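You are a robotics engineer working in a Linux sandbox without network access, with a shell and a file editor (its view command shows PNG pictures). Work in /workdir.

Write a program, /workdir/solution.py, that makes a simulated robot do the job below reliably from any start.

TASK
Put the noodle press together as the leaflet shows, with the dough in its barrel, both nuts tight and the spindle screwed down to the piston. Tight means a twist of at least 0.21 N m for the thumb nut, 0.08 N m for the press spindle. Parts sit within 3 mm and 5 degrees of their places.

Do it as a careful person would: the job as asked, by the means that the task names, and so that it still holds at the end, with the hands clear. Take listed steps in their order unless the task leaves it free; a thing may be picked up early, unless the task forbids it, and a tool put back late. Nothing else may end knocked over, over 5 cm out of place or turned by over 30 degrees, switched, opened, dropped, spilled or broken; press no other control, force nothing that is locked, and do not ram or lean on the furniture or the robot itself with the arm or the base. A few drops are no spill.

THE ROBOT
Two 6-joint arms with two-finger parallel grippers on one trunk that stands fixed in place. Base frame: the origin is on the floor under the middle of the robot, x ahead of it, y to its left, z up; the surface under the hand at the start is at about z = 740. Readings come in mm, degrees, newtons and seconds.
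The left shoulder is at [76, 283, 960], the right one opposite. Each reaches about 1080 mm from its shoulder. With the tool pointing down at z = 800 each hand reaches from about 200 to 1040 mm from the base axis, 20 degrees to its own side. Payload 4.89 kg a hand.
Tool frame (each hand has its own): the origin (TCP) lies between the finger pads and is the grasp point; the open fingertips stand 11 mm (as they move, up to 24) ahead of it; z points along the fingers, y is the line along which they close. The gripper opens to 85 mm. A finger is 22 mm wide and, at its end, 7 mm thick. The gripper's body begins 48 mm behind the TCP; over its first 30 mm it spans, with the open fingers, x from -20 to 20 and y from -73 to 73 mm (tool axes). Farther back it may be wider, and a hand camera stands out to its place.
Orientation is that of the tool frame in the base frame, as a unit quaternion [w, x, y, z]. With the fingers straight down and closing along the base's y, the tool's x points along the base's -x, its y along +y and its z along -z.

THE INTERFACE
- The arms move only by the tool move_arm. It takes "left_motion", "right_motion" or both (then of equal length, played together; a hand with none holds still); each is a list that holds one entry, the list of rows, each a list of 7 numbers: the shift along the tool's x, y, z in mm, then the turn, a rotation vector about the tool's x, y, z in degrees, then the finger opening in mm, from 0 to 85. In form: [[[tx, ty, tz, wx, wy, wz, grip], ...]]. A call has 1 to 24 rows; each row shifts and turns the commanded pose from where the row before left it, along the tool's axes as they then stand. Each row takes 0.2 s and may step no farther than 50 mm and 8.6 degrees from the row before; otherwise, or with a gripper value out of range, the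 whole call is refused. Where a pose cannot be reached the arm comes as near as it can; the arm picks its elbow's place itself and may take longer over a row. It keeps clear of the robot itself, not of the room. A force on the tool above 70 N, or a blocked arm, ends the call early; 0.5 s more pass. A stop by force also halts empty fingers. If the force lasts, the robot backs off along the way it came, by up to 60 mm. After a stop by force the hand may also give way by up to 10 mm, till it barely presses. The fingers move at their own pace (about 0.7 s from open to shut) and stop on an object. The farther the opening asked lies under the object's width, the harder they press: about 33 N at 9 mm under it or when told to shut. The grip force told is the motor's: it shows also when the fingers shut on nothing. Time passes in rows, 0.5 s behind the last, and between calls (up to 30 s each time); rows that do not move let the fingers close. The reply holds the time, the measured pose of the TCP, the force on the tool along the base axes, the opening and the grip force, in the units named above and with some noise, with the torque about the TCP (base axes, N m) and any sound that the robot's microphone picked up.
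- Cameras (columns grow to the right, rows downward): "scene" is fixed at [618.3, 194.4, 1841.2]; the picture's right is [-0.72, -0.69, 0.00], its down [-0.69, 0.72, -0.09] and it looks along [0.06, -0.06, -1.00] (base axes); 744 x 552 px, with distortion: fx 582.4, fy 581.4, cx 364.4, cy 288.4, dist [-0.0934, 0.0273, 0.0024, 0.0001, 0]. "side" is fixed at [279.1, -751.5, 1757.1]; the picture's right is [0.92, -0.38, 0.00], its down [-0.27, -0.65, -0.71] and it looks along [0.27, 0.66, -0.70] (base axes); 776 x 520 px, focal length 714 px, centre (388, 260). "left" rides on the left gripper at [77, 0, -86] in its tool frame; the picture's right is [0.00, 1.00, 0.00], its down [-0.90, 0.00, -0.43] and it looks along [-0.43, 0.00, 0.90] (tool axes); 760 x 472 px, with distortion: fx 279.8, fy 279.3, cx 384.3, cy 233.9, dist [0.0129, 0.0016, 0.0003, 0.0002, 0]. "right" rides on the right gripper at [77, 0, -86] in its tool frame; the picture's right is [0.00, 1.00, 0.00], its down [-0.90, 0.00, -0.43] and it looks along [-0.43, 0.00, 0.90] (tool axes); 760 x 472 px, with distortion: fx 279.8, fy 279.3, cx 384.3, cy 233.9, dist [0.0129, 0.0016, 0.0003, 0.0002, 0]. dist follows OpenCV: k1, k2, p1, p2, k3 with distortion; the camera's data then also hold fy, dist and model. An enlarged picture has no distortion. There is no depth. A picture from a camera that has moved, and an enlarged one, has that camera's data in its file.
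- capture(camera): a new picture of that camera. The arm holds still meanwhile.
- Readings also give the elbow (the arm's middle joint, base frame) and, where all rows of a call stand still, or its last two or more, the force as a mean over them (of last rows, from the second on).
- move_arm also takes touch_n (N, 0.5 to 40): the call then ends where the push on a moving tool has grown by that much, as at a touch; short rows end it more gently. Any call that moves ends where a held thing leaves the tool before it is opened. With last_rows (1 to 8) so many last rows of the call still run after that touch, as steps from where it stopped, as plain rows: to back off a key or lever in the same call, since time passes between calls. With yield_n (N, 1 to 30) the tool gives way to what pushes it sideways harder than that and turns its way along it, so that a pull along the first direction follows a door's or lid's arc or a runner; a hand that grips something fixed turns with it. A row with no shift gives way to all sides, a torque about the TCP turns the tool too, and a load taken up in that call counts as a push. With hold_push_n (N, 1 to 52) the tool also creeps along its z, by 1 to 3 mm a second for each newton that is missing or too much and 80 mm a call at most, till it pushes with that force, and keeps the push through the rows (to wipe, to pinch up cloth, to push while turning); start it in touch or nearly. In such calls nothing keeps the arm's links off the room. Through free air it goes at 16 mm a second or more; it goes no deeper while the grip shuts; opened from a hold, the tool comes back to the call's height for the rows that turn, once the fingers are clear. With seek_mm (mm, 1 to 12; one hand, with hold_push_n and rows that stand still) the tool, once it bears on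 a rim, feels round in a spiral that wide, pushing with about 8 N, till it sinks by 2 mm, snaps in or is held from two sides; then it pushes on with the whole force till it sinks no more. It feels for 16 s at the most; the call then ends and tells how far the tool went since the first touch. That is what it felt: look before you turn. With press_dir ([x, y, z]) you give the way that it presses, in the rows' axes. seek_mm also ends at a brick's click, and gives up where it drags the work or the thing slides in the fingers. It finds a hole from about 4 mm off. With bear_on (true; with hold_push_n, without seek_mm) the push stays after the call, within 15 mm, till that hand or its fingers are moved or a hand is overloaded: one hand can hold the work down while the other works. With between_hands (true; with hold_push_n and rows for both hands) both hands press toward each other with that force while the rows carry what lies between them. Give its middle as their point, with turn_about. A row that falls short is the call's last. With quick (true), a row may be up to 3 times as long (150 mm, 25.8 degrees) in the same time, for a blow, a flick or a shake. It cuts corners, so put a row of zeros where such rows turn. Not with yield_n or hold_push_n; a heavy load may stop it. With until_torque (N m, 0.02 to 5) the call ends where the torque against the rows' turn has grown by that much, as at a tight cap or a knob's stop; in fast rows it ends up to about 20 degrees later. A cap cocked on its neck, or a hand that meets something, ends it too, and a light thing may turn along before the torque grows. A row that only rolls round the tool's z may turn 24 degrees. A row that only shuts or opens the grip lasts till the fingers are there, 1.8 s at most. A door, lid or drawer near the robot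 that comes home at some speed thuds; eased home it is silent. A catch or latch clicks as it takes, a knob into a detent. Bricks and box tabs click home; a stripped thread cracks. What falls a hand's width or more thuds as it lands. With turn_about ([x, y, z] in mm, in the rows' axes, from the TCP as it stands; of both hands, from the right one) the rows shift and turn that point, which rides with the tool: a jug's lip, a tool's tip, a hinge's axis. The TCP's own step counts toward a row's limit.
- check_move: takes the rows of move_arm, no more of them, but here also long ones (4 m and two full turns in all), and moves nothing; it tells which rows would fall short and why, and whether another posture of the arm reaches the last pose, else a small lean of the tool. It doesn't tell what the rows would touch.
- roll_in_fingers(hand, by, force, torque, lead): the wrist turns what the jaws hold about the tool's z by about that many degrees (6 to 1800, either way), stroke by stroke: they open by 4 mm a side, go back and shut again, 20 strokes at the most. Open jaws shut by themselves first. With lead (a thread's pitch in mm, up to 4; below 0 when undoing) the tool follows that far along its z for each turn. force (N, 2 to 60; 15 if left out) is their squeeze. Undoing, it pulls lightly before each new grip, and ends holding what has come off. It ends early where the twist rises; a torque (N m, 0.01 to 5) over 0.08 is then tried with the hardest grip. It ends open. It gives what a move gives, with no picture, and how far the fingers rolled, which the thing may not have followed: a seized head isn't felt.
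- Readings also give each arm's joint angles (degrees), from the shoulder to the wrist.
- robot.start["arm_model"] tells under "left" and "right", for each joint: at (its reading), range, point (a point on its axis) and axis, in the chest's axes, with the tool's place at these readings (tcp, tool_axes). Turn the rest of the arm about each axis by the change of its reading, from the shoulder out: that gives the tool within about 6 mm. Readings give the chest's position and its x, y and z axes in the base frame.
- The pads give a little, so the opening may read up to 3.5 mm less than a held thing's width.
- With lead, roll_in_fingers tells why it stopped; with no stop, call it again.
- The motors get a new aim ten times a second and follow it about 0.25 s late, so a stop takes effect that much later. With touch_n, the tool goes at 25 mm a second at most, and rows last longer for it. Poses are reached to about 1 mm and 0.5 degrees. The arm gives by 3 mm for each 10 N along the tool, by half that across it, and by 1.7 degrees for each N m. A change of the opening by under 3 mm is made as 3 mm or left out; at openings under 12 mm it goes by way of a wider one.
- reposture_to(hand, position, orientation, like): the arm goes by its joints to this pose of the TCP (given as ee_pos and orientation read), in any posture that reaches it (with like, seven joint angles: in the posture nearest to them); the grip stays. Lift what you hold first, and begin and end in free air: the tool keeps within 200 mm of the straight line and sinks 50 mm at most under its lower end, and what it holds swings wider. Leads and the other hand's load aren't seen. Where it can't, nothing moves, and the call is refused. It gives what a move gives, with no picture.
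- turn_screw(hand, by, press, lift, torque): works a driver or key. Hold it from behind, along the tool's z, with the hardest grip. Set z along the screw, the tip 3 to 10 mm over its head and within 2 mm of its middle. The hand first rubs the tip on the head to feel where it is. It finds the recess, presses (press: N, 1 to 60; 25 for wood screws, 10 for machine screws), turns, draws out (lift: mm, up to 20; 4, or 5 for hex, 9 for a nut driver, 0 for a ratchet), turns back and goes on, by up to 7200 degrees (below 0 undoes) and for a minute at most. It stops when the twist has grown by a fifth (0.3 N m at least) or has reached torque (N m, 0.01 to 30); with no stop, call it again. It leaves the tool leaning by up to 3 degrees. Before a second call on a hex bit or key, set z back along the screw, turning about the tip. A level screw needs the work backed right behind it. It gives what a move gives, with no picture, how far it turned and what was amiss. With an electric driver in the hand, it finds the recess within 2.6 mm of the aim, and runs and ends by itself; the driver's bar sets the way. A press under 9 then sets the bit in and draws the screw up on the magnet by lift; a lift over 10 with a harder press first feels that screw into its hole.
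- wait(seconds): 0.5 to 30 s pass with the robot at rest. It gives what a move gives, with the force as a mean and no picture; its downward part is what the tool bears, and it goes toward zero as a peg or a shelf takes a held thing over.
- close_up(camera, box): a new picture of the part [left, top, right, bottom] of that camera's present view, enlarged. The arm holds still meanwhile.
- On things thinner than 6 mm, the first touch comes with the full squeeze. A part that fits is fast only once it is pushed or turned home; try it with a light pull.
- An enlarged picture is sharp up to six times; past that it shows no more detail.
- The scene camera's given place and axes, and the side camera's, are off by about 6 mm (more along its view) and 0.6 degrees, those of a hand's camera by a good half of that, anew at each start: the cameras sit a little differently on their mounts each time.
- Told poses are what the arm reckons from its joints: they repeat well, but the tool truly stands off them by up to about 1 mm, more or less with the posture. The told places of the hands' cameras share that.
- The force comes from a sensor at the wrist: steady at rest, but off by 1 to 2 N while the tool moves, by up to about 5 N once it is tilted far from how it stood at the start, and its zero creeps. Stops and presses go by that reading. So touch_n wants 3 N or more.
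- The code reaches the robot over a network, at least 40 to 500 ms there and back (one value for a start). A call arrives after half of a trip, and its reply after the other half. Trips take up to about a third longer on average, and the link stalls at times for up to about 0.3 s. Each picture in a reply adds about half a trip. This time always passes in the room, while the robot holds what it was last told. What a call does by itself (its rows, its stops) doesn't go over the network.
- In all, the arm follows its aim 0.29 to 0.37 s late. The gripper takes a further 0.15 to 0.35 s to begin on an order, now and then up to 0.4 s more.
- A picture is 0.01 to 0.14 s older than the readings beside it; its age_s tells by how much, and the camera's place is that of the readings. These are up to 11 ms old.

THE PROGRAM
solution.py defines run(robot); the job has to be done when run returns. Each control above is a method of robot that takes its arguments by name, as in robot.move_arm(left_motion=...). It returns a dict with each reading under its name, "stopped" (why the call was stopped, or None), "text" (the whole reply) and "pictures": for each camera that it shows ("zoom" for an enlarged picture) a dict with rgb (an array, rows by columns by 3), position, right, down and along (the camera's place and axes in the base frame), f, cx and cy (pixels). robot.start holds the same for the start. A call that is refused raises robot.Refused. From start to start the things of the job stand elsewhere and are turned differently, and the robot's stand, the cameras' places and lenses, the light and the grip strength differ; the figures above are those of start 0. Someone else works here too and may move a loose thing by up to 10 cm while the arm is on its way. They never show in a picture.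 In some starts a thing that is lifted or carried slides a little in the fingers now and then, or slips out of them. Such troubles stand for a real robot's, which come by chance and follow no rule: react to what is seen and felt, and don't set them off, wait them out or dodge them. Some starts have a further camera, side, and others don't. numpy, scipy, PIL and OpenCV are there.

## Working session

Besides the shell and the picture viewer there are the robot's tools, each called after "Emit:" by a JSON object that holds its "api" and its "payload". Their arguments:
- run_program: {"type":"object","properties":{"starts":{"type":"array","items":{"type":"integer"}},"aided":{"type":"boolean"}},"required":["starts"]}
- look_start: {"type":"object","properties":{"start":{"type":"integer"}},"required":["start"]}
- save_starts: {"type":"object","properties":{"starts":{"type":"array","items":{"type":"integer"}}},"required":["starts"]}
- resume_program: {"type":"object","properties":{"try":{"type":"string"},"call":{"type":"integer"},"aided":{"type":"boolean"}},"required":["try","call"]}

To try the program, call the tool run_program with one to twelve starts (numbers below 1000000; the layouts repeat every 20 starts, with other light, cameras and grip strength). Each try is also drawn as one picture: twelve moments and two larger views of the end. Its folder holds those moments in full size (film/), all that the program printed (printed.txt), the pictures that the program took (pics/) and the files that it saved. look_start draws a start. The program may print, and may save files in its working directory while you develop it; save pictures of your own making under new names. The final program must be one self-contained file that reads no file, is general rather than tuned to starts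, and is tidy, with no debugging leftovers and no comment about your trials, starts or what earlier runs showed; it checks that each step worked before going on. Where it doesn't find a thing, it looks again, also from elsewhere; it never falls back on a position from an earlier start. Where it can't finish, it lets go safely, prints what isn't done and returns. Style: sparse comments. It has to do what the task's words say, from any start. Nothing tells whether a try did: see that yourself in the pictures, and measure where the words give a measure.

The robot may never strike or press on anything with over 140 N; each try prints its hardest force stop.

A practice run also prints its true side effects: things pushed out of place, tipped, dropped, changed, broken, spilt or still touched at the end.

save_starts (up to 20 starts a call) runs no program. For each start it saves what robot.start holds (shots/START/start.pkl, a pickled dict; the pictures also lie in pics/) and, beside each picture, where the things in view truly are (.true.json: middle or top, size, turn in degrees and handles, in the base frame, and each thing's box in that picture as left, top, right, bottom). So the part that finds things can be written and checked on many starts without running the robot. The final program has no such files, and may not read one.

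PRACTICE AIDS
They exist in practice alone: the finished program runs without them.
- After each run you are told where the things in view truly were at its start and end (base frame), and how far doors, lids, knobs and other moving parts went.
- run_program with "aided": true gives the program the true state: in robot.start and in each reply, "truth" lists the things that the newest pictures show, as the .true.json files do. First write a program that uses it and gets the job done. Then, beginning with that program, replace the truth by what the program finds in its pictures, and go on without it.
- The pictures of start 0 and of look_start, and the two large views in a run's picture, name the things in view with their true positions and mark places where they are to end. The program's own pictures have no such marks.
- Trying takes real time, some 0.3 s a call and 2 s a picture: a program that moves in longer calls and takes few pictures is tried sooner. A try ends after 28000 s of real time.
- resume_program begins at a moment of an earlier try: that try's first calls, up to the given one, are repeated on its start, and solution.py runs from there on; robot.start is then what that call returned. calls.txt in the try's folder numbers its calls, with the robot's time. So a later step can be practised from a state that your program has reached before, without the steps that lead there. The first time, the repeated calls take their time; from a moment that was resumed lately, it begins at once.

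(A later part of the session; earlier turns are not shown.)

```bash
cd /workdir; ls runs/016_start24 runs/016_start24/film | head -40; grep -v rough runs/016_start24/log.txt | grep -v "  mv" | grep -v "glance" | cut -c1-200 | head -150
```

```text
runs/016_start24:
calls.txt
film
film.png
fits.pkl
log.txt
pics
pictures.pkl
printed.txt
solution.py
states.pkl

runs/016_start24/film:
00_0s.png
01_54s.png
02_92s.png
03_138s.png
04_200s.png
05_283s.png
06_372s.png
07_513s.png
08_694s.png
09_739s.png
10_818s.png
11_937s.png
[17 t10]  OVERHEAD 1
[17 t10]   fit 16 refresh>find column 0.02/0.02 d [1.4 0.8 0. ] at [633.4 325.7 748. ] lean 0.8 err [-20.3 -64.7   0. ] 0.0s
[17 t10]   fit 17 refresh>find column 0.02/0.02 d [-2.8  0.8  0. ] at [642.7 377.3 748. ] lean 1.0 err [-11.4 -11.3   0. ] 0.0s
[17 t10]   fit 18 refresh>find column 0.76/0.76 d [ 0.6  0.3 -0. ] at [653.8 408.  748. ] lean 0.4 err [-0.8 17.4 -0. ] 0.0s
[17 t10]   fit 19 refresh>find column 0.73/0.73 d [ 0.7  1.  -0. ] at [667.2 462.2 748. ] lean 0.5 err [-0.5 18.4  0. ] 0.0s
[17 t10]   fit 20 refresh>find column 0.02/0.02 d [1.4 0.8 0. ] at [633.3 325.6 748. ] lean 0.8 err [-20.4 -64.7   0. ] 0.0s
[17 t10]   fit 21 refresh>find column 0.02/0.02 d [-2.8  0.8  0. ] at [642.7 377.3 748. ] lean 1.0 err [-11.4 -11.3   0. ] 0.0s
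[17 t10]   fit 22 refresh>find column 0.73/0.73 d [0.7 1.  0. ] at [667.2 462.2 748. ] lean 0.5 err [-0.5 18.4  0. ] 0.0s
[19 t34]   fit 39 calibrate>refit foot 0.84/0.84 d [ 0. -0.  0.] at [561.9  60.3 742.1] lean 0.3 err [1.9 0.2 2.1] 0.1s
[22 t41]   fit 41 calibrate>refit foot 0.83/0.83 d [ 0.   0.1 -0.1] at [557.8  58.8 742. ] lean 0.2 err [-2.3 -1.1  2. ] 0.1s
[24 t46]   fit 43 calibrate>refit foot 0.88/0.88 d [-0.2 -0.1  0.2] at [559.3  62.4 741.5] lean 0.3 err [-0.6  2.5  1.5] 0.1s
[27 t54]   fit 45 calibrate>refit foot 0.83/0.83 d [ 0. -0.  0.] at [559.   62.6 742. ] lean 0.4 err [-0.9  2.5  2. ] 0.1s
[30 t61]   fit 47 calibrate>refit foot 0.84/0.84 d [-0.   0.1 -0. ] at [559.3  60.5 742.1] lean 0.5 err [-0.9  0.5  2.1] 0.1s
[32 t66]   fit 49 calibrate>refit foot 0.87/0.87 d [0. 0. 0.] at [558.2  61.6 741.3] lean 0.3 err [-1.7  1.7  1.3] 0.1s
[33 t70]  CAL [559.5  60.6 740. ] 89.83 [(array([-1.8, -1.1,  1.9]), array([-2.2, -0.9,  3.5]), array([-0.4,  0.9, -0.1])), (array([-1. , -0.9,  2. ]), array([-2.5,  2.3,  1.4]), array([ 0.4, -0.9, -0
[35 t72] STEP dish 0 try 0
[41 t80]   fit 52 measure>refit dish 0.89/0.85 d [-0.2 -0.2 -0.3] at [ 379.4 -339.5  738.7] lean 0.0 err [-0.6  0.5 -1.8] 0.1s
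[41 t80]   fit 54 measure>refit dish 0.90/0.86 d [ 0.1 -0.1 -0.3] at [ 379.7 -339.3  738.5] lean 0.3 err [-0.3  0.7 -2. ] 0.1s
[41 t80]   fit 56 measure>refit dish 0.54/0.46 d [-0.3 -0.1  0.7] at [ 368.3 -345.1  767.4] lean 180.0 err [-11.7  -5.1  -2.1] 0.1s
[41 t80]   fit 58 measure>refit dish 0.53/0.48 d [ 0.4 -0.  -0. ] at [ 374.4 -343.3  752.9] lean 169.7 err [ -3.9  -1.3 -16.4] 0.1s
[41 t80]  PICK dish right cost 5.1 tilt 22/22 width 5 open 23/23 final True
[44 t88]   fit 59 fetch>pick dish 0.84/0.84 d [-0.5  0.3  0. ] at [ 378.9 -339.2  738.7] lean 0.0 err [-1.1  0.8 -1.8] 0.1s
[52 t101]   fit 60 line_up>watch foot 0.81/0.81 d [ 0.1 -0.2 -1. ] at [559.6  60.4 739.1] lean 0.0 err [-0.4  0.4 -0.9] 0.1s
[52 t101]   fit 61 line_up>watch foot 0.80/0.80 d [ 0.4 -0.6  0.5] at [559.9  60.  740.5] lean 0.0 err [-0.1  0.   0.5] 0.2s
[52 t101]   fit 63 line_up>refit dish 0.81/0.75 d [ 0.4  0.2 -0.3] at [558.3  61.4 790.8] lean 1.1 err [ 0.5  0.3 -0.7] 0.1s
[52 t101]   fit 65 line_up>refit dish 0.81/0.75 d [ 0.7  0.3 -0.5] at [558.3  61.4 790.8] lean 1.1 err [ 0.5  0.3 -0.7] 0.1s
[59 t109]   fit 66 confirm>watch foot 0.79/0.79 d [-0.3  0.1 -0.2] at [559.2  60.7 739.8] lean 0.0 err [-0.8  0.7 -0.2] 0.1s
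[59 t109]   fit 67 confirm>watch foot 0.75/0.75 d [ 0.1 -0.   1.3] at [559.5  60.6 741.3] lean 0.0 err [-0.5  0.6  1.3] 0.2s
[59 t109]   fit 69 confirm>refit dish 0.84/0.84 d [0.  0.2 0.2] at [559.1  60.4 754. ] lean 0.8 err [-1.1  0.6 -0.5] 0.1s
[59 t109]   fit 71 confirm>refit dish 0.84/0.84 d [0.  0.2 0.2] at [559.   60.5 754. ] lean 0.7 err [-1.1  0.6 -0.5] 0.1s
[60 t114] STEP column 66.0 try 0
[66 t122]   fit 76 measure>refit column 0.83/0.82 d [ 0.2 -0.2 -0.5] at [653.7 390.9 747.8] lean 0.4 err [-0.9  0.3 -0.2] 0.1s
[66 t122]   fit 78 measure>refit column 0.89/0.89 d [ 0.  -0.  -0.2] at [654.1 390.3 748.3] lean 0.1 err [-1.   0.3  0.3] 0.1s
[66 t122]   fit 80 measure>refit column 0.36/0.27 d [-0.2 -0.1 -0.8] at [651.2 396.2 940.8] lean 179.6 err [-4.2  6.8 -5.2] 0.1s
[66 t122]   fit 82 measure>refit column 0.38/0.29 d [ 0.7 -0.4 -0.1] at [648.7 397.5 942.3] lean 170.8 err [ 7.5 15.2 -2.5] 0.1s
[66 t122]  PICK column left cost 3.5 tilt 0/0 width 10 open 28/28 final True
[69 t130]   fit 83 fetch>pick column 0.91/0.91 d [0.  0.1 0. ] at [654.1 390.4 748.3] lean 0.1 err [-1.   0.4  0.3] 0.1s
[76 t142]   fit 84 line_up>watch foot 0.83/0.83 d [-0.8  0.3  0.1] at [558.7  60.9 740.1] lean 0.0 err [-1.3  0.9  0.1] 0.2s
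[76 t142]   fit 85 line_up>watch foot 0.75/0.75 d [0.  0.6 0.9] at [559.5  61.2 741. ] lean 0.0 err [-0.5  1.2  1. ] 0.2s
[76 t142]   fit 87 line_up>refit column 0.71/0.63 d [-0.  -0.1  0.1] at [562.  127.1 803.5] lean 0.9 err [ 0.2 -0.2  0.5] 0.1s
[76 t142]   fit 89 line_up>refit column 0.71/0.63 d [ 0.  -0.1  0. ] at [562.  127.1 803.6] lean 0.9 err [ 0.1 -0.3  0.5] 0.1s
[84 t152]   fit 90 confirm>watch foot 0.84/0.84 d [-0.6  0.2 -0. ] at [558.8  60.9 740. ] lean 0.0 err [-1.2  0.9  0. ] 0.2s
[84 t152]   fit 91 confirm>watch foot 0.76/0.76 d [0.1 0.8 0.8] at [559.6  61.4 740.8] lean 0.0 err [-0.4  1.4  0.8] 0.2s
[84 t152]   fit 93 confirm>refit column 0.77/0.73 d [-0.  -0.1  0.1] at [560.1 126.8 754.4] lean 0.5 err [-0.1  0.1  0.4] 0.1s
[84 t152]   fit 95 confirm>refit column 0.77/0.73 d [ 0.  -0.1  0.1] at [560.1 126.8 754.4] lean 0.5 err [-0.1  0.1  0.4] 0.1s
[85 t158] STEP column -66.0 try 0
[91 t166]   fit 99 measure>refit column 0.80/0.80 d [-0.1 -0.3  0.1] at [667.4 444.1 748.3] lean 0.5 err [-0.3  0.4  0.3] 0.1s
[91 t166]   fit 101 measure>refit column 0.85/0.83 d [ 0.  -0.  -0.2] at [667.9 443.4 748.1] lean 0.1 err [-0.1  0.5  0.1] 0.1s
[91 t166]   fit 103 measure>refit column 0.28/0.28 d [-0.1 -0.1 -0.1] at [664.4 449.1 943.5] lean 179.5 err [-3.9  6.9 -2.5] 0.1s
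[91 t166]   fit 105 measure>refit column 0.23/0.19 d [-1.2  0.1 -0.2] at [661.5 449.5 947.6] lean 174.8 err [2.  9.6 2. ] 0.1s
[91 t166]  PICK column left cost 3.7 tilt 0/0 width 10 open 28/28 final True
[94 t174]   fit 106 fetch>pick column 0.87/0.87 d [-0.3  0.1 -0. ] at [667.6 443.5 748.1] lean 0.1 err [-0.4  0.6  0.1] 0.1s
[103 t190]   fit 107 line_up>watch foot 0.80/0.80 d [-0.1 -0.1  0.1] at [559.4  60.5 740.1] lean 0.0 err [-0.6  0.5  0.1] 0.2s
[103 t190]   fit 108 line_up>watch foot 0.74/0.74 d [0.3 0.8 0.7] at [559.8  61.5 740.8] lean 0.0 err [-0.2  1.5  0.8] 0.2s
[103 t190]   fit 110 line_up>refit column 0.79/0.74 d [-0.  -0.   0.1] at [559.1  -5.6 801.4] lean 0.7 err [ 0.3  0.7 -0.6] 0.1s
[103 t190]   fit 112 line_up>refit column 0.79/0.74 d [-0.   0.   0.1] at [559.1  -5.5 801.4] lean 0.7 err [ 0.2  0.7 -0.6] 0.1s
[113 t202]   fit 113 confirm>watch foot 0.79/0.79 d [-0.3  0.   0.2] at [559.2  60.6 740.3] lean 0.0 err [-0.8  0.6  0.3] 0.2s
[113 t202]   fit 114 confirm>watch foot 0.74/0.74 d [0.3 0.9 0.6] at [559.7  61.5 740.7] lean 0.0 err [-0.3  1.5  0.7] 0.2s
[113 t202]   fit 116 confirm>refit column 0.77/0.74 d [ 0. -0.  0.] at [559.8  -5.1 753.1] lean 0.1 err [-0.1  0.7 -0.9] 0.1s
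[113 t202]   fit 118 confirm>refit column 0.77/0.74 d [-0. -0.  0.] at [559.8  -5.1 753.1] lean 0.1 err [-0.1  0.7 -0.9] 0.1s
[114 t206] STEP plate 0 try 0
[120 t214]   fit 122 measure>refit plate 0.92/0.91 d [ 0.1 -0.1 -0.1] at [421.8 260.5 756.1] lean 0.0 err [-1.2  0.5  0.1] 0.1s
[120 t214]   fit 124 measure>refit plate 0.92/0.91 d [ 0.1 -0.  -0.1] at [421.8 260.5 756.1] lean 0.2 err [-1.2  0.5  0.1] 0.1s
[120 t214]  PICK plate left cost 6.3 tilt 0/0 width 11 open 29/29 final True
[123 t222]   fit 125 fetch>pick plate 0.88/0.88 d [0.2 0.3 0. ] at [422.  260.7 756.1] lean 0.0 err [-1.   0.7  0.1] 0.1s
[130 t234]   fit 126 line_up>watch foot 0.82/0.82 d [-0.8  0.4  0.1] at [558.7  61.  740.2] lean 0.0 err [-1.3  1.   0.2] 0.2s
[130 t234]   fit 127 line_up>watch foot 0.74/0.74 d [0.4 0.6 0.7] at [559.9  61.3 740.8] lean 0.0 err [-0.1  1.3  0.8] 0.2s
[130 t234]   fit 129 line_up>refit plate 0.79/0.67 d [ 0.1 -0.1 -0.1] at [560.9  60.2 976.4] lean 0.3 err [ 0.9  1.2 -0.6] 0.1s
[130 t234]   fit 131 line_up>refit plate 0.79/0.67 d [ 0.1 -0.1 -0.1] at [560.9  60.2 976.4] lean 0.4 err [ 0.9  1.2 -0.6] 0.1s
[137 t246]   fit 132 confirm>watch foot 0.74/0.74 d [-0.8  0.6  0.5] at [558.7  61.3 740.5] lean 0.0 err [-1.3  1.3  0.5] 0.2s
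[137 t246]   fit 133 confirm>watch foot 0.72/0.72 d [0.2 0.6 0.9] at [559.7  61.3 741. ] lean 0.0 err [-0.3  1.3  1. ] 0.2s
[137 t246]   fit 135 confirm>refit plate 0.80/0.77 d [ 0. -0. -0.] at [559.1  60.2 819.9] lean 0.6 err [ 0.1  0.2 -0.1] 0.1s
[137 t246]   fit 137 confirm>refit plate 0.80/0.78 d [ 0.  -0.1  0.1] at [559.1  60.2 819.9] lean 0.6 err [ 0.1  0.2 -0.1] 0.1s
[138 t252] STEP die 0 try 0
[144 t260]   fit 140 measure>refit die 0.86/0.83 d [ 0.1 -0.  -0.1] at [372.1 -38.7 739.7] lean 0.0 err [-0.9  0.3  0.2] 0.2s
[144 t260]   fit 142 measure>refit die 0.86/0.83 d [ 0.  -0.  -0.1] at [372.  -38.7 739.7] lean 0.3 err [-0.9  0.3  0.2] 0.2s
[144 t260]   fit 144 measure>refit die 0.56/0.48 d [-0.1  0.7 -0.5] at [370.8 -37.7 756.4] lean 180.0 err [-2.2  1.3 -4.1] 0.1s
[144 t260]   fit 146 measure>refit die 0.55/0.49 d [-0.1 -0.1 -0.1] at [371.9 -37.2 751.8] lean 174.6 err [-0.4  1.1 -8.7] 0.2s
[144 t260]  PICK die right cost 5.4 tilt 0/0 width 54 open 72/72 final True
[147 t268]   fit 147 fetch>pick die 0.91/0.91 d [0. 0. 0.] at [372.2 -38.7 739.7] lean 0.0 err [-0.8  0.3  0.2] 0.1s
[155 t283]   fit 148 line_up>watch foot 0.77/0.77 d [-0.8 -0.6 -1.1] at [558.6  60.1 738.9] lean 0.0 err [-1.4  0.1 -1.1] 0.2s
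[155 t283]   fit 149 line_up>watch foot 0.71/0.71 d [-0.3  0.8  1.2] at [559.1  61.4 741.2] lean 0.0 err [-0.9  1.4  1.2] 0.3s
[155 t283]   fit 151 line_up>refit die 0.77/0.65 d [ 0.1 -0.   0. ] at [560.5  61.5 853.5] lean 0.7 err [0.4 1.6 0. ] 0.1s
[155 t283]   fit 153 line_up>refit die 0.76/0.64 d [-0.1 -0.1  0.1] at [560.5  61.5 853.5] lean 0.8 err [0.4 1.6 0. ] 0.1s
[162 t291]   fit 154 confirm>watch foot 0.84/0.84 d [-0.7 -0.5 -0.1] at [558.8  60.2 740. ] lean 0.0 err [-1.2  0.2 -0. ] 0.2s
[162 t291]   fit 155 confirm>watch foot 0.66/0.66 d [-0.3  0.6  1. ] at [559.2  61.3 741.1] lean 0.0 err [-0.8  1.3  1.1] 0.3s
[162 t291]   fit 157 confirm>refit die 0.75/0.73 d [ 0.  0. -0.] at [559.8  59.7 820. ] lean 0.7 err [-0.3  0.6  0.5] 0.2s
[162 t291]   fit 159 confirm>refit die 0.75/0.72 d [ 0.1 -0.  -0. ] at [559.9  59.7 820. ] lean 0.9 err [-0.2  0.6  0.5] 0.2s
[163 t297] STEP barrel 0 try 0
[169 t305]   fit 164 measure>refit barrel 0.90/0.89 d [0. 0. 0.] at [ 512.2 -141.1  739.6] lean 0.0 err [-0.8  0.9 -0.4] 0.1s
[169 t305]   fit 166 measure>refit barrel 0.91/0.90 d [ 0.1  0.1 -0. ] at [ 512.4 -141.2  739.5] lean 0.3 err [-0.7  0.9 -0.5] 0.1s
[169 t305]   fit 168 measure>refit barrel 0.60/0.59 d [ 0.2  0.2 -0.1] at [ 512.1 -141.1  800. ] lean 180.0 err [-0.9  0.9 -2. ] 0.1s
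[169 t305]   fit 170 measure>refit barrel 0.60/0.58 d [ 0.1  0.1 -0.2] at [ 512.1 -141.1  800. ] lean 179.8 err [-0.8  0.9 -2. ] 0.1s
[169 t305]  PICK barrel right cost 3.3 tilt 0/0 width 49 open 67/67 final True
[172 t312]   fit 171 fetch>pick barrel 0.95/0.95 d [-0.2 -0.3  0. ] at [ 512.  -141.4  739.6] lean 0.0 err [-1.   0.6 -0.4] 0.1s
[177 t322] SETBACK it slipped out of the fingers
[190 t333]  OVERHEAD 52
[190 t333]   fit 172 survey>refresh holder 0.82/0.82 d [1.8 1.5 0. ] at [651.9 377.1 740. ] lean 0.0  0.3s
[190 t333]   fit 173 survey>refresh rest 0.88/0.88 d [-0.2 -0.1 -0. ] at [459.5 283.4 740. ] lean 0.0 err [-0.5  2.4  0. ] 0.1s
[190 t333]   fit 174 survey>refresh saucer 0.72/0.72 d [-0.  0.  0.] at [ 527.2 -333.5  740. ] lean 0.0 err [-2.8 -0.5  0. ] 0.1s
[190 t333]   fit 175 survey>refresh bar 0.80/0.80 d [0.4 2.1 0. ] at [503.7 308.2 755.4] lean 0.0 err [-0.3  2.2 -0.6] 0.1s
[190 t333]   fit 176 survey>refresh dough 0.76/0.76 d [ 0. -0.  0.] at [ 528.1 -334.7  743.8] lean 0.0 err [-1.9 -1.7 -0.2] 0.1s
[190 t333]   fit 177 survey>refresh spindle 0.56/0.56 d [ 0.1 -0.4  0. ] at [698.8 225.3 753.9] lean 90.0 err [-0.6  0.1 -0.1] 0.1s
[190 t333]   fit 178 survey>refresh tube 0.85/0.85 d [-0.  0.  0.] at [ 690.1 -317.2  740. ] lean 0.0 err [-0.9 -1.2  0. ] 0.1s
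[190 t333]   fit 179 survey>refresh tube 0.85/0.85 d [ 0. -0.  0.] at [ 645.  -210.4  740. ] lean 0.0 err [-1.  -1.4  0. ] 0.0s
[190 t333]   fit 181 survey>refresh piston 0.77/0.77 d [-0.8 -0.7  0. ] at [ 534.1 -224.8  740. ] lean 0.0 err [-0.9 -0.8  0. ] 0.0s
[190 t333]   fit 182 survey>refresh nut 0.76/0.76 d [-0.8 -1.6  0. ] at [ 434.3 -242.8  740. ] lean 0.0 err [-1.7 -0.8  0.5] 0.0s
[190 t333]   fit 183 survey>refresh nut 0.73/0.73 d [ 0. -0.  0.] at [659.8 -42.2 740. ] lean 0.0 err [-0.2 -0.2  0.5] 0.0s
[193 t347] STEP barrel 0 try 1
[199 t356]   fit 188 measure>refit barrel 0.91/0.91 d [-0. -0.  0.] at [ 510.9 -145.   739.3] lean 0.0 err [-0.1  1.  -0.7] 0.1s
[199 t356]   fit 190 measure>refit barrel 0.91/0.91 d [-0.1  0.1 -0. ] at [ 511.1 -145.   739.3] lean 0.3 err [-0.   1.  -0.7] 0.1s
[199 t356]   fit 192 measure>refit barrel 0.59/0.58 d [-0.   0.   0.1] at [ 510.9 -145.   799.7] lean 180.0 err [-0.1  1.  -2.3] 0.1s
[199 t356]   fit 194 measure>refit barrel 0.59/0.58 d [ 0.   0.3 -0.2] at [ 510.9 -145.   799.7] lean 179.9 err [-0.1  1.  -2.3] 0.1s
[199 t356]  PICK barrel right cost 3.7 tilt 0/0 width 49 open 67/67 final True
[202 t363]   fit 195 fetch>pick barrel 0.94/0.94 d [-0.  -0.3  0. ] at [ 510.8 -145.2  739.3] lean 0.0 err [-0.2  0.8 -0.7] 0.1s
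[209 t377]   fit 196 line_up>watch foot 0.79/0.79 d [-0.8  0.2  0.1] at [558.7  60.8 740.2] lean 0.0 err [-1.3  0.8  0.2] 0.2s
[209 t377]   fit 197 line_up>watch foot 0.68/0.68 d [-0.3  0.3  1.3] at [559.2  60.9 741.3] lean 0.0 err [-0.8  0.9  1.3] 0.3s
[209 t377]   fit 199 line_up>refit barrel 0.73/0.59 d [-0.   0.1 -0.1] at [561.1  60.4 866.6] lean 0.4 err [-0.1  0.4 -0.4] 0.1s
[209 t377]   fit 201 line_up>refit barrel 0.74/0.62 d [ 0.1  0.  -0.2] at [561.   60.4 866.6] lean 0.4 err [-0.1  0.5 -0.4] 0.1s
[217 t385]   fit 202 confirm>watch foot 0.81/0.81 d [-0.5 -0.3  0.1] at [559.   60.4 740.1] lean 0.0 err [-1.   0.4  0.1] 0.3s
[217 t385]   fit 203 confirm>watch foot 0.69/0.69 d [-0.1  0.3  1. ] at [559.4  60.9 741.1] lean 0.0 err [-0.6  0.9  1.1] 0.3s
[217 t385]   fit 205 confirm>refit barrel 0.80/0.72 d [-0.   0.1  0.1] at [559.5  60.6 832. ] lean 0.4 err [-0.6  0.8  0. ] 0.1s
[217 t385]   fit 207 confirm>refit barrel 0.80/0.72 d [-0.   0.1  0. ] at [559.6  60.4 831.9] lean 0.5 err [-0.6  0.7 -0.1] 0.1s
[218 t391] STEP dough 0 try 0
[224 t399]   fit 212 measure>refit dough 0.88/0.85 d [ 0.1  0.  -0.2] at [ 529.2 -332.9  744.1] lean 0.0 err [-0.8  0.1  0.1] 0.1s
[224 t399]   fit 214 measure>refit dough 0.88/0.86 d [-0.1 -0.2  0. ] at [ 528.6 -334.   744.2] lean 1.7 err [-1.  -0.3  0.2] 0.1s
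[224 t399]  PICK dough right cost 3.9 tilt 0/0 width 33 open 51/51 final True
[227 t408]   fit 215 fetch>pick dough 0.71/0.71 d [-0.2 -0.   0. ] at [ 529.1 -333.   744.1] lean 0.0 err [-0.9  0.   0.1] 0.1s
[236 t423]   fit 216 line_up>watch foot 0.80/0.80 d [-0.1 -0.3 -0.1] at [559.4  60.3 740. ] lean 0.0 err [-0.6  0.3 -0. ] 0.2s
[236 t423]   fit 217 line_up>watch foot 0.69/0.69 d [0.  0.  0.7] at [559.5  60.6 740.8] lean 0.0 err [-0.5  0.6  0.8] 0.3s
[236 t423]   fit 219 line_up>refit dough 0.65/0.62 d [-0.  -0.1 -0. ] at [559.9  60.4 914.6] lean 0.7 err [-1.3 -0.4  0.6] 0.1s
[236 t423]   fit 221 line_up>refit dough 0.65/0.62 d [-0.3 -0.1  0.1] at [560.2  60.3 914.6] lean 1.0 err [-1.1 -0.4  0.6] 0.1s
[239 t426]   fit 222 line_up>watch foot 0.80/0.80 d [-0.2 -0.2  0.1] at [559.3  60.4 740.1] lean 0.0 err [-0.7  0.4  0.1] 0.2s
[239 t426]   fit 223 line_up>watch foot 0.69/0.69 d [-0.1 -0.   0.8] at [559.4  60.6 740.9] lean 0.0 err [-0.6  0.6  0.9] 0.3s
[239 t426]   fit 225 line_up>refit dough 0.62/0.57 d [ 0.3 -0.1 -0.2] at [560.5  59.9 918.4] lean 0.9 err [ 0.3  0.2 -0.6] 0.1s
[239 t426]   fit 227 line_up>refit dough 0.62/0.57 d [ 0.1 -0.  -0.1] at [560.5  59.8 918.4] lean 1.2 err [ 0.2  0.2 -0.6] 0.1s
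[247 t435]   fit 228 confirm>watch foot 0.80/0.80 d [-0.4 -0.2  0.1] at [559.1  60.4 740.2] lean 0.0 err [-0.9  0.4  0.2] 0.2s
[247 t435]   fit 229 confirm>watch foot 0.69/0.69 d [-0.1  0.1  0.8] at [559.4  60.7 740.9] lean 0.0 err [-0.6  0.7  0.9] 0.3s
[247 t435]   fit 231 confirm>refit dough 0.80/0.82 d [-0.1  0.3  0.2] at [558.5  60.9 832.6] lean 1.3 err [-0.4  1.4  0.6] 0.1s
[247 t435]   fit 233 confirm>refit dough 0.58/0.43 d [ 0.  -0.1 -0.1] at [556.2  62.9 841.2] lean 10.3 err [-1.2 -0.3  8.8] 0.1s
[248 t439] STEP piston 0 try 0
[254 t447]   fit 238 measure>refit piston 0.82/0.80 d [ 0.1  0.  -0.5] at [ 535.  -223.4  740. ] lean 0.0 err [ 0.   0.6 -0. ] 0.1s
[254 t447]   fit 240 measure>refit piston 0.84/0.83 d [ 0.1 -0.  -0.3] at [ 535.3 -223.2  740.2] lean 1.3 err [-0.   0.6  0.2] 0.1s
[254 t447]   fit 242 measure>refit piston 0.76/0.72 d [ 0.2  0.2 -0.6] at [ 535.  -223.4  756.9] lean 180.0 err [ -0.    0.6 -19.1] 0.1s
[254 t447]   fit 244 measure>refit piston 0.76/0.72 d [-0.1  0.1 -0.2] at [ 534.9 -223.3  757. ] lean 179.3 err [ -0.1   0.5 -19. ] 0.1s
[254 t447]  PICK piston right cost 3.6 tilt 0/0 width 18 open 36/36 final True
[257 t455]   fit 245 fetch>pick piston 0.87/0.87 d [ 0.1  0.1 -0. ] at [ 535.1 -223.3  740. ] lean 0.0 err [ 0.1  0.7 -0. ] 0.1s
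[264 t468]   fit 246 line_up>watch foot 0.77/0.77 d [-0.6 -0.2  0.2] at [558.9  60.4 740.3] lean 0.0 err [-1.1  0.4  0.3] 0.2s
[264 t468]   fit 247 line_up>watch foot 0.69/0.69 d [-0.   0.1  0.9] at [559.4  60.8 741. ] lean 0.0 err [-0.6  0.8  1. ] 0.3s
[264 t468]   fit 249 line_up>refit piston 0.71/0.66 d [0.  0.2 0.1] at [557.5  61.2 920.5] lean 1.9 err [-0.7  1.7  0.5] 0.1s
```

```bash
cd /workdir; cat > tools/sum.py <<'EOF'
"""sum.py RUNDIR.. : one line per step with scores; setbacks, sounds, stops"""
import sys,re,glob
for a in sys.argv[1:]:
    d=sorted(glob.glob(f'/workdir/runs/*_start{a}'))[-1] if a.isdigit() else a
    print('==',d.split('/')[-1]); cur=None; out=[]
    def flush():
        if cur: print(cur['h'], ' '.join(f"{k}{max(v):.2f}" if k!='w' else f"w{min(v):.2f}" for k,v in cur['s'].items()), cur['p'], *cur['x'])
    for l in open(d+'/log.txt'):
        m=re.match(r'\[(\d+) t(\d+)\] +(.*)',l)
        if not m: continue
        n,t,b=m.groups()
        if b.startswith('STEP'):
            flush(); cur=dict(h=f"[{n}] {b.split()[1]}",s={},p='',x=[])
        if cur is None: cur=dict(h='start',s={},p='',x=[])
        if b.startswith('fit'):
            w=b.split(); who=w[2]; sc=float(w[4].split('/')[0])
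            k={'measure>refit':'m','fetch>pick':'p','line_up>refit':'l','confirm>refit':'c'}.get(who,'w' if 'watch' in who else None)
            if k: cur['s'].setdefault(k,[]).append(sc)
        elif b.startswith('PICK'):
            w=b.split(); cur['p']+=f"<{w[2][0]} c{w[4]} t{w[6]} w{w[8]}{'' if w[-1]=='True' else ' RELAY'}>"
        elif b.startswith('SETBACK'): cur['x'].append(f"\n    !![{n}] "+b[8:])
        elif b.startswith('NOTE'): cur['x'].append(f"\n    [{n}] "+b[5:150])
        elif b.startswith('txt'): cur['x'].append(f"\n    txt[{n}] "+b[4:130])
    flush()
EOF
python3 tools/sum.py 24 38 | cut -c1-170 | awk '!seen[substr($0,index($0,"]"))]++' | head -90
```

```text
== 016_start24
start  
[35] dish m0.90 p0.84 w0.75 l0.81 c0.84 <r c5.1 t22/22 w5>
[60] column m0.89 p0.91 w0.75 l0.71 c0.77 <l c3.5 t0/0 w10>
[85] column m0.85 p0.87 w0.74 l0.79 c0.77 <l c3.7 t0/0 w10>
[114] plate m0.92 p0.88 w0.72 l0.79 c0.80 <l c6.3 t0/0 w11>
[138] die m0.86 p0.91 w0.66 l0.77 c0.75 <r c5.4 t0/0 w54>
[163] barrel m0.91 p0.95 <r c3.3 t0/0 w49> 
    !![177] it slipped out of the fingers
[193] barrel m0.91 p0.94 w0.68 l0.74 c0.80 <r c3.7 t0/0 w49>
[218] dough m0.88 p0.71 w0.69 l0.65 c0.80 <r c3.9 t0/0 w33>
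[248] piston m0.84 p0.87 w0.69 l0.71 c0.76 <r c3.6 t0/0 w18>
[272] tube m0.94 p0.94 w0.69 l0.80 c0.81 <r c4.7 t0/0 w22>
[298] tube m0.94 p0.95 w0.69 l0.82 c0.84 <r c5.0 t0/0 w22>
[324] bar m0.90 p0.87 w0.73 l0.77 c0.82 <l c3.2 t0/0 w32>
[348] nut m0.88 p0.92 <r c6.2 t0/0 w30> 
    txt[362] heard: thud 
[378] nut m0.83  
    !![385] no grip on it is free
[424] nut m0.82  
[516] nut m0.80  
== 016_start38
[35] dish m0.91 p0.88 w0.78 l0.77 c0.85 <l c5.8 t22/22 w5>
[62] column m0.84 p0.90 w0.75 l0.74 c0.77 <l c3.9 t0/0 w10>
[87] column m0.82 p0.85 w0.74 l0.75 c0.78 <l c3.9 t0/0 w10>
[112] plate m0.87 p0.88 w0.73 l0.83 c0.83 <l c6.7 t0/0 w11>
[139] die m0.86 p0.87 w0.72 l0.73 c0.74 <l c6.9 t0/0 w54>
[165] barrel m0.91 p0.93 w0.72 l0.78 c0.79 <l c4.5 t0/0 w49>
[191] dough m0.92 p0.97 <r c3.7 t0/0 w33> 
    !![205] the fingers missed it
[221] dough m0.87 p0.89 <r c3.8 t0/0 w33> 
    !![237] it caught on something
[253] dough m0.86 p0.87 w0.67 l0.72 c0.76 <r c4.0 t1/0 w33>
[278] piston m0.82 p0.87 w0.67 l0.74 c0.75 <r c3.6 t0/0 w18>
[302] tube m0.94 p0.95 w0.66 l0.80 c0.79 <r c4.7 t0/0 w22>
[326] tube m0.94 p0.95 w0.66 l0.82 c0.80 <r c4.9 t0/0 w22>
[351] bar m0.88 p0.84 w0.69 l0.74 c0.78 <l c3.7 t0/0 w32>
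[375] nut m0.67  
    !![381] the nut is not where it seemed to be
[397] nut m0.91 p0.93 w0.64 l0.79 c0.81 <r c5.5 t0/0 w30>
[506] nut m0.88 p0.92 w0.64 l0.75 c0.79 <r c4.2 t0/0 w30>
[616] spindle m0.62 p0.67 w0.70 l0.64 c0.69 <l c9.9 t3/90 w14>
```

```bash
cd /workdir; awk -F'[][ ]' '$2>=199 && $2<=207 || $2>=231 && $2<=237 || $2>=259 && $2<=277' runs/016_start38/log.txt | grep -v rough | grep -v "watch" | cut -c1-250; echo; awk -F'[][ ]' '$2>=376 && $2<=381' runs/016_start38/log.txt | grep -v "mv " | cut -c1-200
```

```text
[199 t428]    mv r fetch>pick>travel 6  [486.8, -228.5, 861.4] F [0.0, 0.0, -0.6] Mz 0.01 w 51.2 0.0 
[200 t428]   fit 197 fetch>pick dough 0.97/0.97 d [0.2 0.1 0. ] at [ 487.2 -228.2  744.5] lean 0.0 err [-0.8  0.8  0.5] 0.1s
[201 t430]    mv r fetch>pick>line 1  [488.2, -229.6, 856.4] F [-0.3, -0.4, 0.1] Mz 0.01 w 51.2 0.1 
[202 t433]    mv r pick>feel>line 11 {'touch_n': 4} [486.7, -228.8, 801.3] F [0.1, 0.0, 0.1] Mz 0.01 w 51.2 0.0 
[203 t436]    mv r fetch>pick>grip 1  [486.8, -228.7, 801.8] F [0.0, 0.1, 0.2] Mz 0.01 w 31.6 0.0 
[204 t438]    mv r pick>let_go>grip 1  [486.6, -228.5, 801.6] F [0.2, 0.1, 0.5] Mz 0.0 w 51.2 0.0 
[205 t439]    mv r pick>let_go>line 4  [486.4, -228.7, 861.7] F [-0.6, -0.2, -0.2] Mz -0.01 w 51.2 0.1 
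[205 t439] SETBACK the fingers missed it
[206 t443]    mv r survey>withdraw>travel 14  [220.2, -300.7, 1060.0] F [0.5, -0.8, 0.0] Mz 0.0 w 51.2 0.1 
[207 t449]    mv l survey>withdraw>travel 24  [332.4, 281.0, 1082.2] F [0.0, 0.4, 0.1] Mz 0.0 w 67.5 0.0 
[231 t487]    mv r fetch>pick>line 1  [488.2, -227.7, 856.0] F [0.5, -0.3, 0.8] Mz 0.01 w 51.2 0.0 
[232 t490]    mv r pick>feel>line 12 {'touch_n': 4} [487.9, -227.9, 801.3] F [-0.3, -0.1, 0.2] Mz 0.01 w 51.2 0.1 
[233 t492]    mv r fetch>pick>grip 1  [488.0, -227.8, 801.7] F [-0.4, 0.2, 3.7] Mz 0.0 w 25.2 16.6 
[234 t493]    mv r pick>feel>line 9 {'touch_n': 12} [487.6, -227.7, 803.9] F [-0.5, 0.2, 0.4] Mz 0.0 w 29.1 3.7 STOP stopped in row 1 (right hand): the held thing left the tool; the commanded pose is now the measured one
[235 t494]    mv r pick>feel>line 1 {'touch_n': 12} [487.7, -227.5, 801.5] F [-0.5, 0.3, 3.0] Mz -0.01 w 28.8 1.4 
[236 t496]    mv r pick>let_go>grip 1  [487.9, -227.8, 800.6] F [-0.3, 0.3, 0.2] Mz 0.01 w 50.7 0.1 
[237 t498]    mv r pick>let_go>line 4  [487.9, -228.6, 860.8] F [-0.4, 0.4, 0.2] Mz -0.01 w 50.7 0.0 
[237 t498] SETBACK it caught on something
[259 t536]   fit 231 measure>refit dough 0.85/0.84 d [ 0.   0.3 -0.6] at [ 486.8 -226.4  743.7] lean 0.6 err [-0.9  0.5 -0.3] 0.1s
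[259 t536]   fit 233 measure>refit dough 0.86/0.84 d [ 0.1  0.4 -0.6] at [ 486.7 -226.6  743.7] lean 0.8 err [-1.   0.5 -0.3] 0.1s
[259 t536]  PICK dough right cost 4.0 tilt 1/0 width 33 open 51/51 final True
[260 t541]    mv r fetch>pick>grip 1  [498.3, -341.2, 815.4] F [-0.2, 1.1, -0.1] Mz -0.01 w 51.2 0.1 
[261 t543]    mv r fetch>pick>travel 6  [488.2, -226.8, 861.1] F [0.3, -0.2, 0.1] Mz -0.01 w 51.2 0.0 
[262 t543]   fit 234 fetch>pick dough 0.87/0.87 d [0.2 0.3 0. ] at [ 487.  -226.1  743.7] lean 0.6 err [-0.7  0.8 -0.3] 0.1s
[263 t545]    mv r fetch>pick>line 1  [488.1, -227.3, 855.1] F [0.6, -0.4, 0.9] Mz 0.01 w 51.2 0.1 
[264 t548]    mv r pick>feel>line 11 {'touch_n': 4} [487.8, -227.2, 801.3] F [-0.2, 0.3, 0.8] Mz 0.0 w 51.2 0.0 
[265 t551]    mv r fetch>pick>grip 1  [487.7, -227.2, 801.6] F [0.1, 0.1, 0.7] Mz 0.0 w 30.8 0.9 STOP stopped in row 1 (right hand): the held thing left the tool; the commanded pose is now the measured one
[266 t554]    mv r pick>feel>line 9 {'touch_n': 12} [487.7, -227.2, 846.1] F [-0.4, 0.1, -1.1] Mz 0.0 w 28.8 2.1 
[267 t559]    mv r advance>insert>travel 21  [609.4, 61.1, 974.3] F [-0.4, 0.2, 0.3] Mz 0.01 w 28.8 1.7 
[269 t559]   fit 238 line_up>refit dough 0.70/0.63 d [ 0.2 -0.3 -0. ] at [609.8  60.5 916.6] lean 1.2 err [ 0.5 -0.1 -0.4] 0.1s
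[269 t559]   fit 240 line_up>refit dough 0.72/0.66 d [ 0.2 -0.2 -0.1] at [610.7  59.7 916.5] lean 2.9 err [ 0.8 -0.4 -0.5] 0.1s
[270 t562]    mv r insert>line_up>line 1  [610.5, 59.8, 977.2] F [-0.2, 0.4, -0.5] Mz -0.01 w 28.8 1.2 
[271 t564]    mv r insert>aim>line 2  [609.3, 59.8, 956.9] F [0.1, -0.1, 0.1] Mz 0.01 w 28.8 1.4 
[272 t565]    mv r insert>aim>line 1  [610.4, 60.8, 956.7] F [0.0, -0.1, 0.0] Mz 0.01 w 28.8 1.7 
[273 t567]    mv r lower>feel>line 7 {'touch_n': 5} [610.8, 60.8, 921.9] F [-0.4, 0.0, 1.0] Mz 0.01 w 28.8 2.0 
[274 t569]    mv r insert>let_go>grip 1  [610.8, 60.8, 921.8] F [-0.2, 0.3, 1.1] Mz 0.01 w 51.5 0.1 
[275 t571]    mv r insert>let_go>line 5  [611.6, 59.9, 982.2] F [-0.2, -0.2, 0.3] Mz -0.01 w 51.5 0.1 
[277 t571]   fit 244 confirm>refit dough 0.76/0.78 d [ 0.   0.1 -0. ] at [610.   61.2 831.8] lean 0.2 err [ 0.1  0.3 -0.2] 0.1s
[277 t571]   fit 246 confirm>refit dough 0.49/0.32 d [-0.  -1.4 -0.7] at [612.4  67.5 847.8] lean 16.2 err [ 0.4 -0.2 14.8] 0.1s

[378 t789]   fit 332 inspect>glance nut 0.75/0.75 d [-0.2 -0.   0. ] at [ 575.1 -290.1  740.1] lean 0.0 err [-0.9 -0.1  0.6] 0.1s
[378 t789]   fit 333 inspect>glance saucer 0.66/0.66 d [-0.4 -2.2 -0. ] at [ 486.3 -230.1  740.1] lean 0.0 err [-1.7 -2.1  0.1] 0.0s
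[381 t792]    rough 334 measure>refit nut 0.66/0.40 d [0.3 0.2 0.1] at [ 575.5 -289.9  740.1] lean 0.0 err [-0.5  0.1  0.6] 0.2s
[381 t792]   fit 335 measure>refit nut 0.66/0.40 d [ 0.1 -0.  -0.1] at [ 575.5 -289.9  740.1] lean 0.0 err [-0.5  0.1  0.6] 0.1s
[381 t792]    rough 336 measure>refit nut 0.66/0.40 d [-0.2  0.3  0.1] at [ 575.3 -289.4  740.2] lean 1.9 err [-0.7  0.3  0.7] 0.1s
[381 t792]   fit 337 measure>refit nut 0.67/0.40 d [ 0.1 -0.2 -0.1] at [ 575.5 -289.7  740.2] lean 1.2 err [-0.5  0.2  0.6] 0.1s
[381 t792]    rough 338 measure>refit nut 0.45/0.25 d [0.2 0.2 3.7] at [ 575.3 -289.9  760.8] lean 180.0 err [-0.7  0.1  4.3] 0.1s
[381 t792]   fit 339 measure>refit nut 0.45/0.25 d [ 0.2 -0.   0. ] at [ 575.5 -289.9  760.8] lean 180.0 err [-0.5  0.1  4.3] 0.1s
[381 t792]    rough 340 measure>refit nut 0.46/0.25 d [-0.2 -0.   0.1] at [ 574.8 -290.   760.9] lean 176.7 err [-0.7  0.   4.4] 0.1s
[381 t792]   fit 341 measure>refit nut 0.46/0.25 d [ 0.2 -0.  -0.1] at [ 575.2 -290.1  760.8] lean 177.7 err [-0.5  0.   4.4] 0.1s
[381 t792] SETBACK the nut is not where it seemed to be
```

View /workdir/runs/016_start38/film.png

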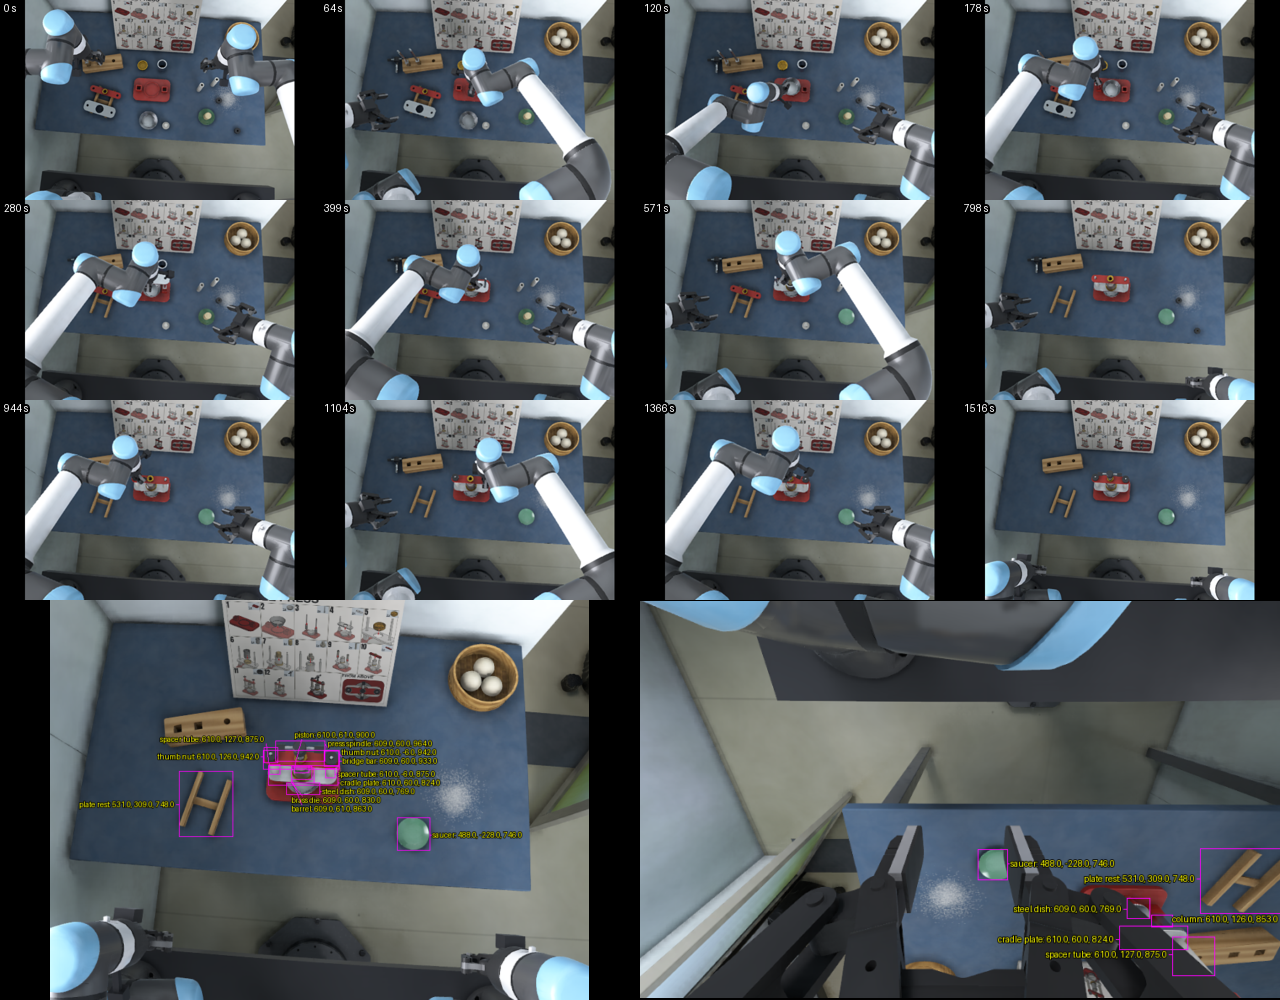

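```bash
cd /workdir; awk -F'[][ ]' '$2>=174 && $2<=177 || $2>=359 && $2<=363' runs/016_start24/log.txt | grep -v rough | grep -v "watch" | cut -c1-230; echo; grep -h "held thing left" runs/01[456]*/log.txt | cut -c1-150; echo;  awk -F'[][ ]' '$2>=385 && $2<=385' runs/016_start24/log.txt | grep -v rough | cut -c1-200; grep -c . runs/016_start24/calls.txt
```

```text
[174 t317]    mv r pick>feel>line 11 {'touch_n': 4} [513.3, -142.0, 801.7] F [1.1, 0.0, -0.5] Mz 0.0 w 67.2 0.1 
[175 t318]    mv r pick>aim>line 1  [512.4, -142.0, 801.7] F [1.3, 0.4, 0.3] Mz 0.0 w 67.2 0.0 
[176 t320]    mv r fetch>pick>grip 1  [512.5, -142.0, 801.8] F [1.0, 0.8, 0.2] Mz 0.0 w 48.5 27.0 
[177 t322]    mv r pick>feel>line 9 {'touch_n': 12} [512.0, -142.0, 841.0] F [0.9, 0.4, 0.0] Mz -0.03 w 34.0 1.4 STOP stopped in row 9 (right hand): the held thing left the tool; the commanded pose is now the measured one
[177 t322] SETBACK it slipped out of the fingers
[359 t638]    mv r pick>feel>line 12 {'touch_n': 4} [660.0, -42.1, 765.2] F [1.2, 0.5, 0.6] Mz -0.03 w 48.5 0.1 
[360 t640]    mv r fetch>pick>grip 1  [660.0, -42.2, 765.5] F [1.3, 0.8, 0.4] Mz -0.02 w 30.0 26.7 
[361 t643]    mv r pick>feel>line 9 {'touch_n': 12} [660.4, -42.3, 810.4] F [1.0, 0.8, -0.4] Mz -0.03 w 30.0 26.4 
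[362 t645]    mv r advance>insert>travel 19  [655.7, -33.7, 973.6] F [0.9, 0.3, 0.0] Mz -0.02 w 18.5 1.4 STOP stopped in row 9 (right hand): the held thing left the tool; the commanded pose is now the measured one
[362 t645]    txt heard: thud
[362 t645] SETBACK it slipped out of the fingers
[363 t649]    mv r survey>withdraw>travel 15  [221.3, -300.6, 1059.5] F [1.0, -0.1, -0.1] Mz -0.03 w 0.0 19.8 

[177 t322]    mv r pick>feel>line 9 {'touch_n': 12} [512.0, -142.0, 841.0] F [0.9, 0.4, 0.0] Mz -0.03 w 34.0 1.4 STOP stopped in row 9 (right hand): t
[362 t645]    mv r advance>insert>travel 19  [655.7, -33.7, 973.6] F [0.9, 0.3, 0.0] Mz -0.02 w 18.5 1.4 STOP stopped in row 9 (right hand): the held 
[234 t493]    mv r pick>feel>line 9 {'touch_n': 12} [487.6, -227.7, 803.9] F [-0.5, 0.2, 0.4] Mz 0.0 w 29.1 3.7 STOP stopped in row 1 (right hand): th
[265 t551]    mv r fetch>pick>grip 1  [487.7, -227.2, 801.6] F [0.1, 0.1, 0.7] Mz 0.0 w 30.8 0.9 STOP stopped in row 1 (right hand): the held thing le

[385 t684]    mv r advance>fetch>travel 13  [419.9, -207.5, 1098.5] F [-1.6, 3.2, -0.3] Mz -0.3 w 85.2 0.0 
[385 t684] SETBACK no grip on it is free
526
```

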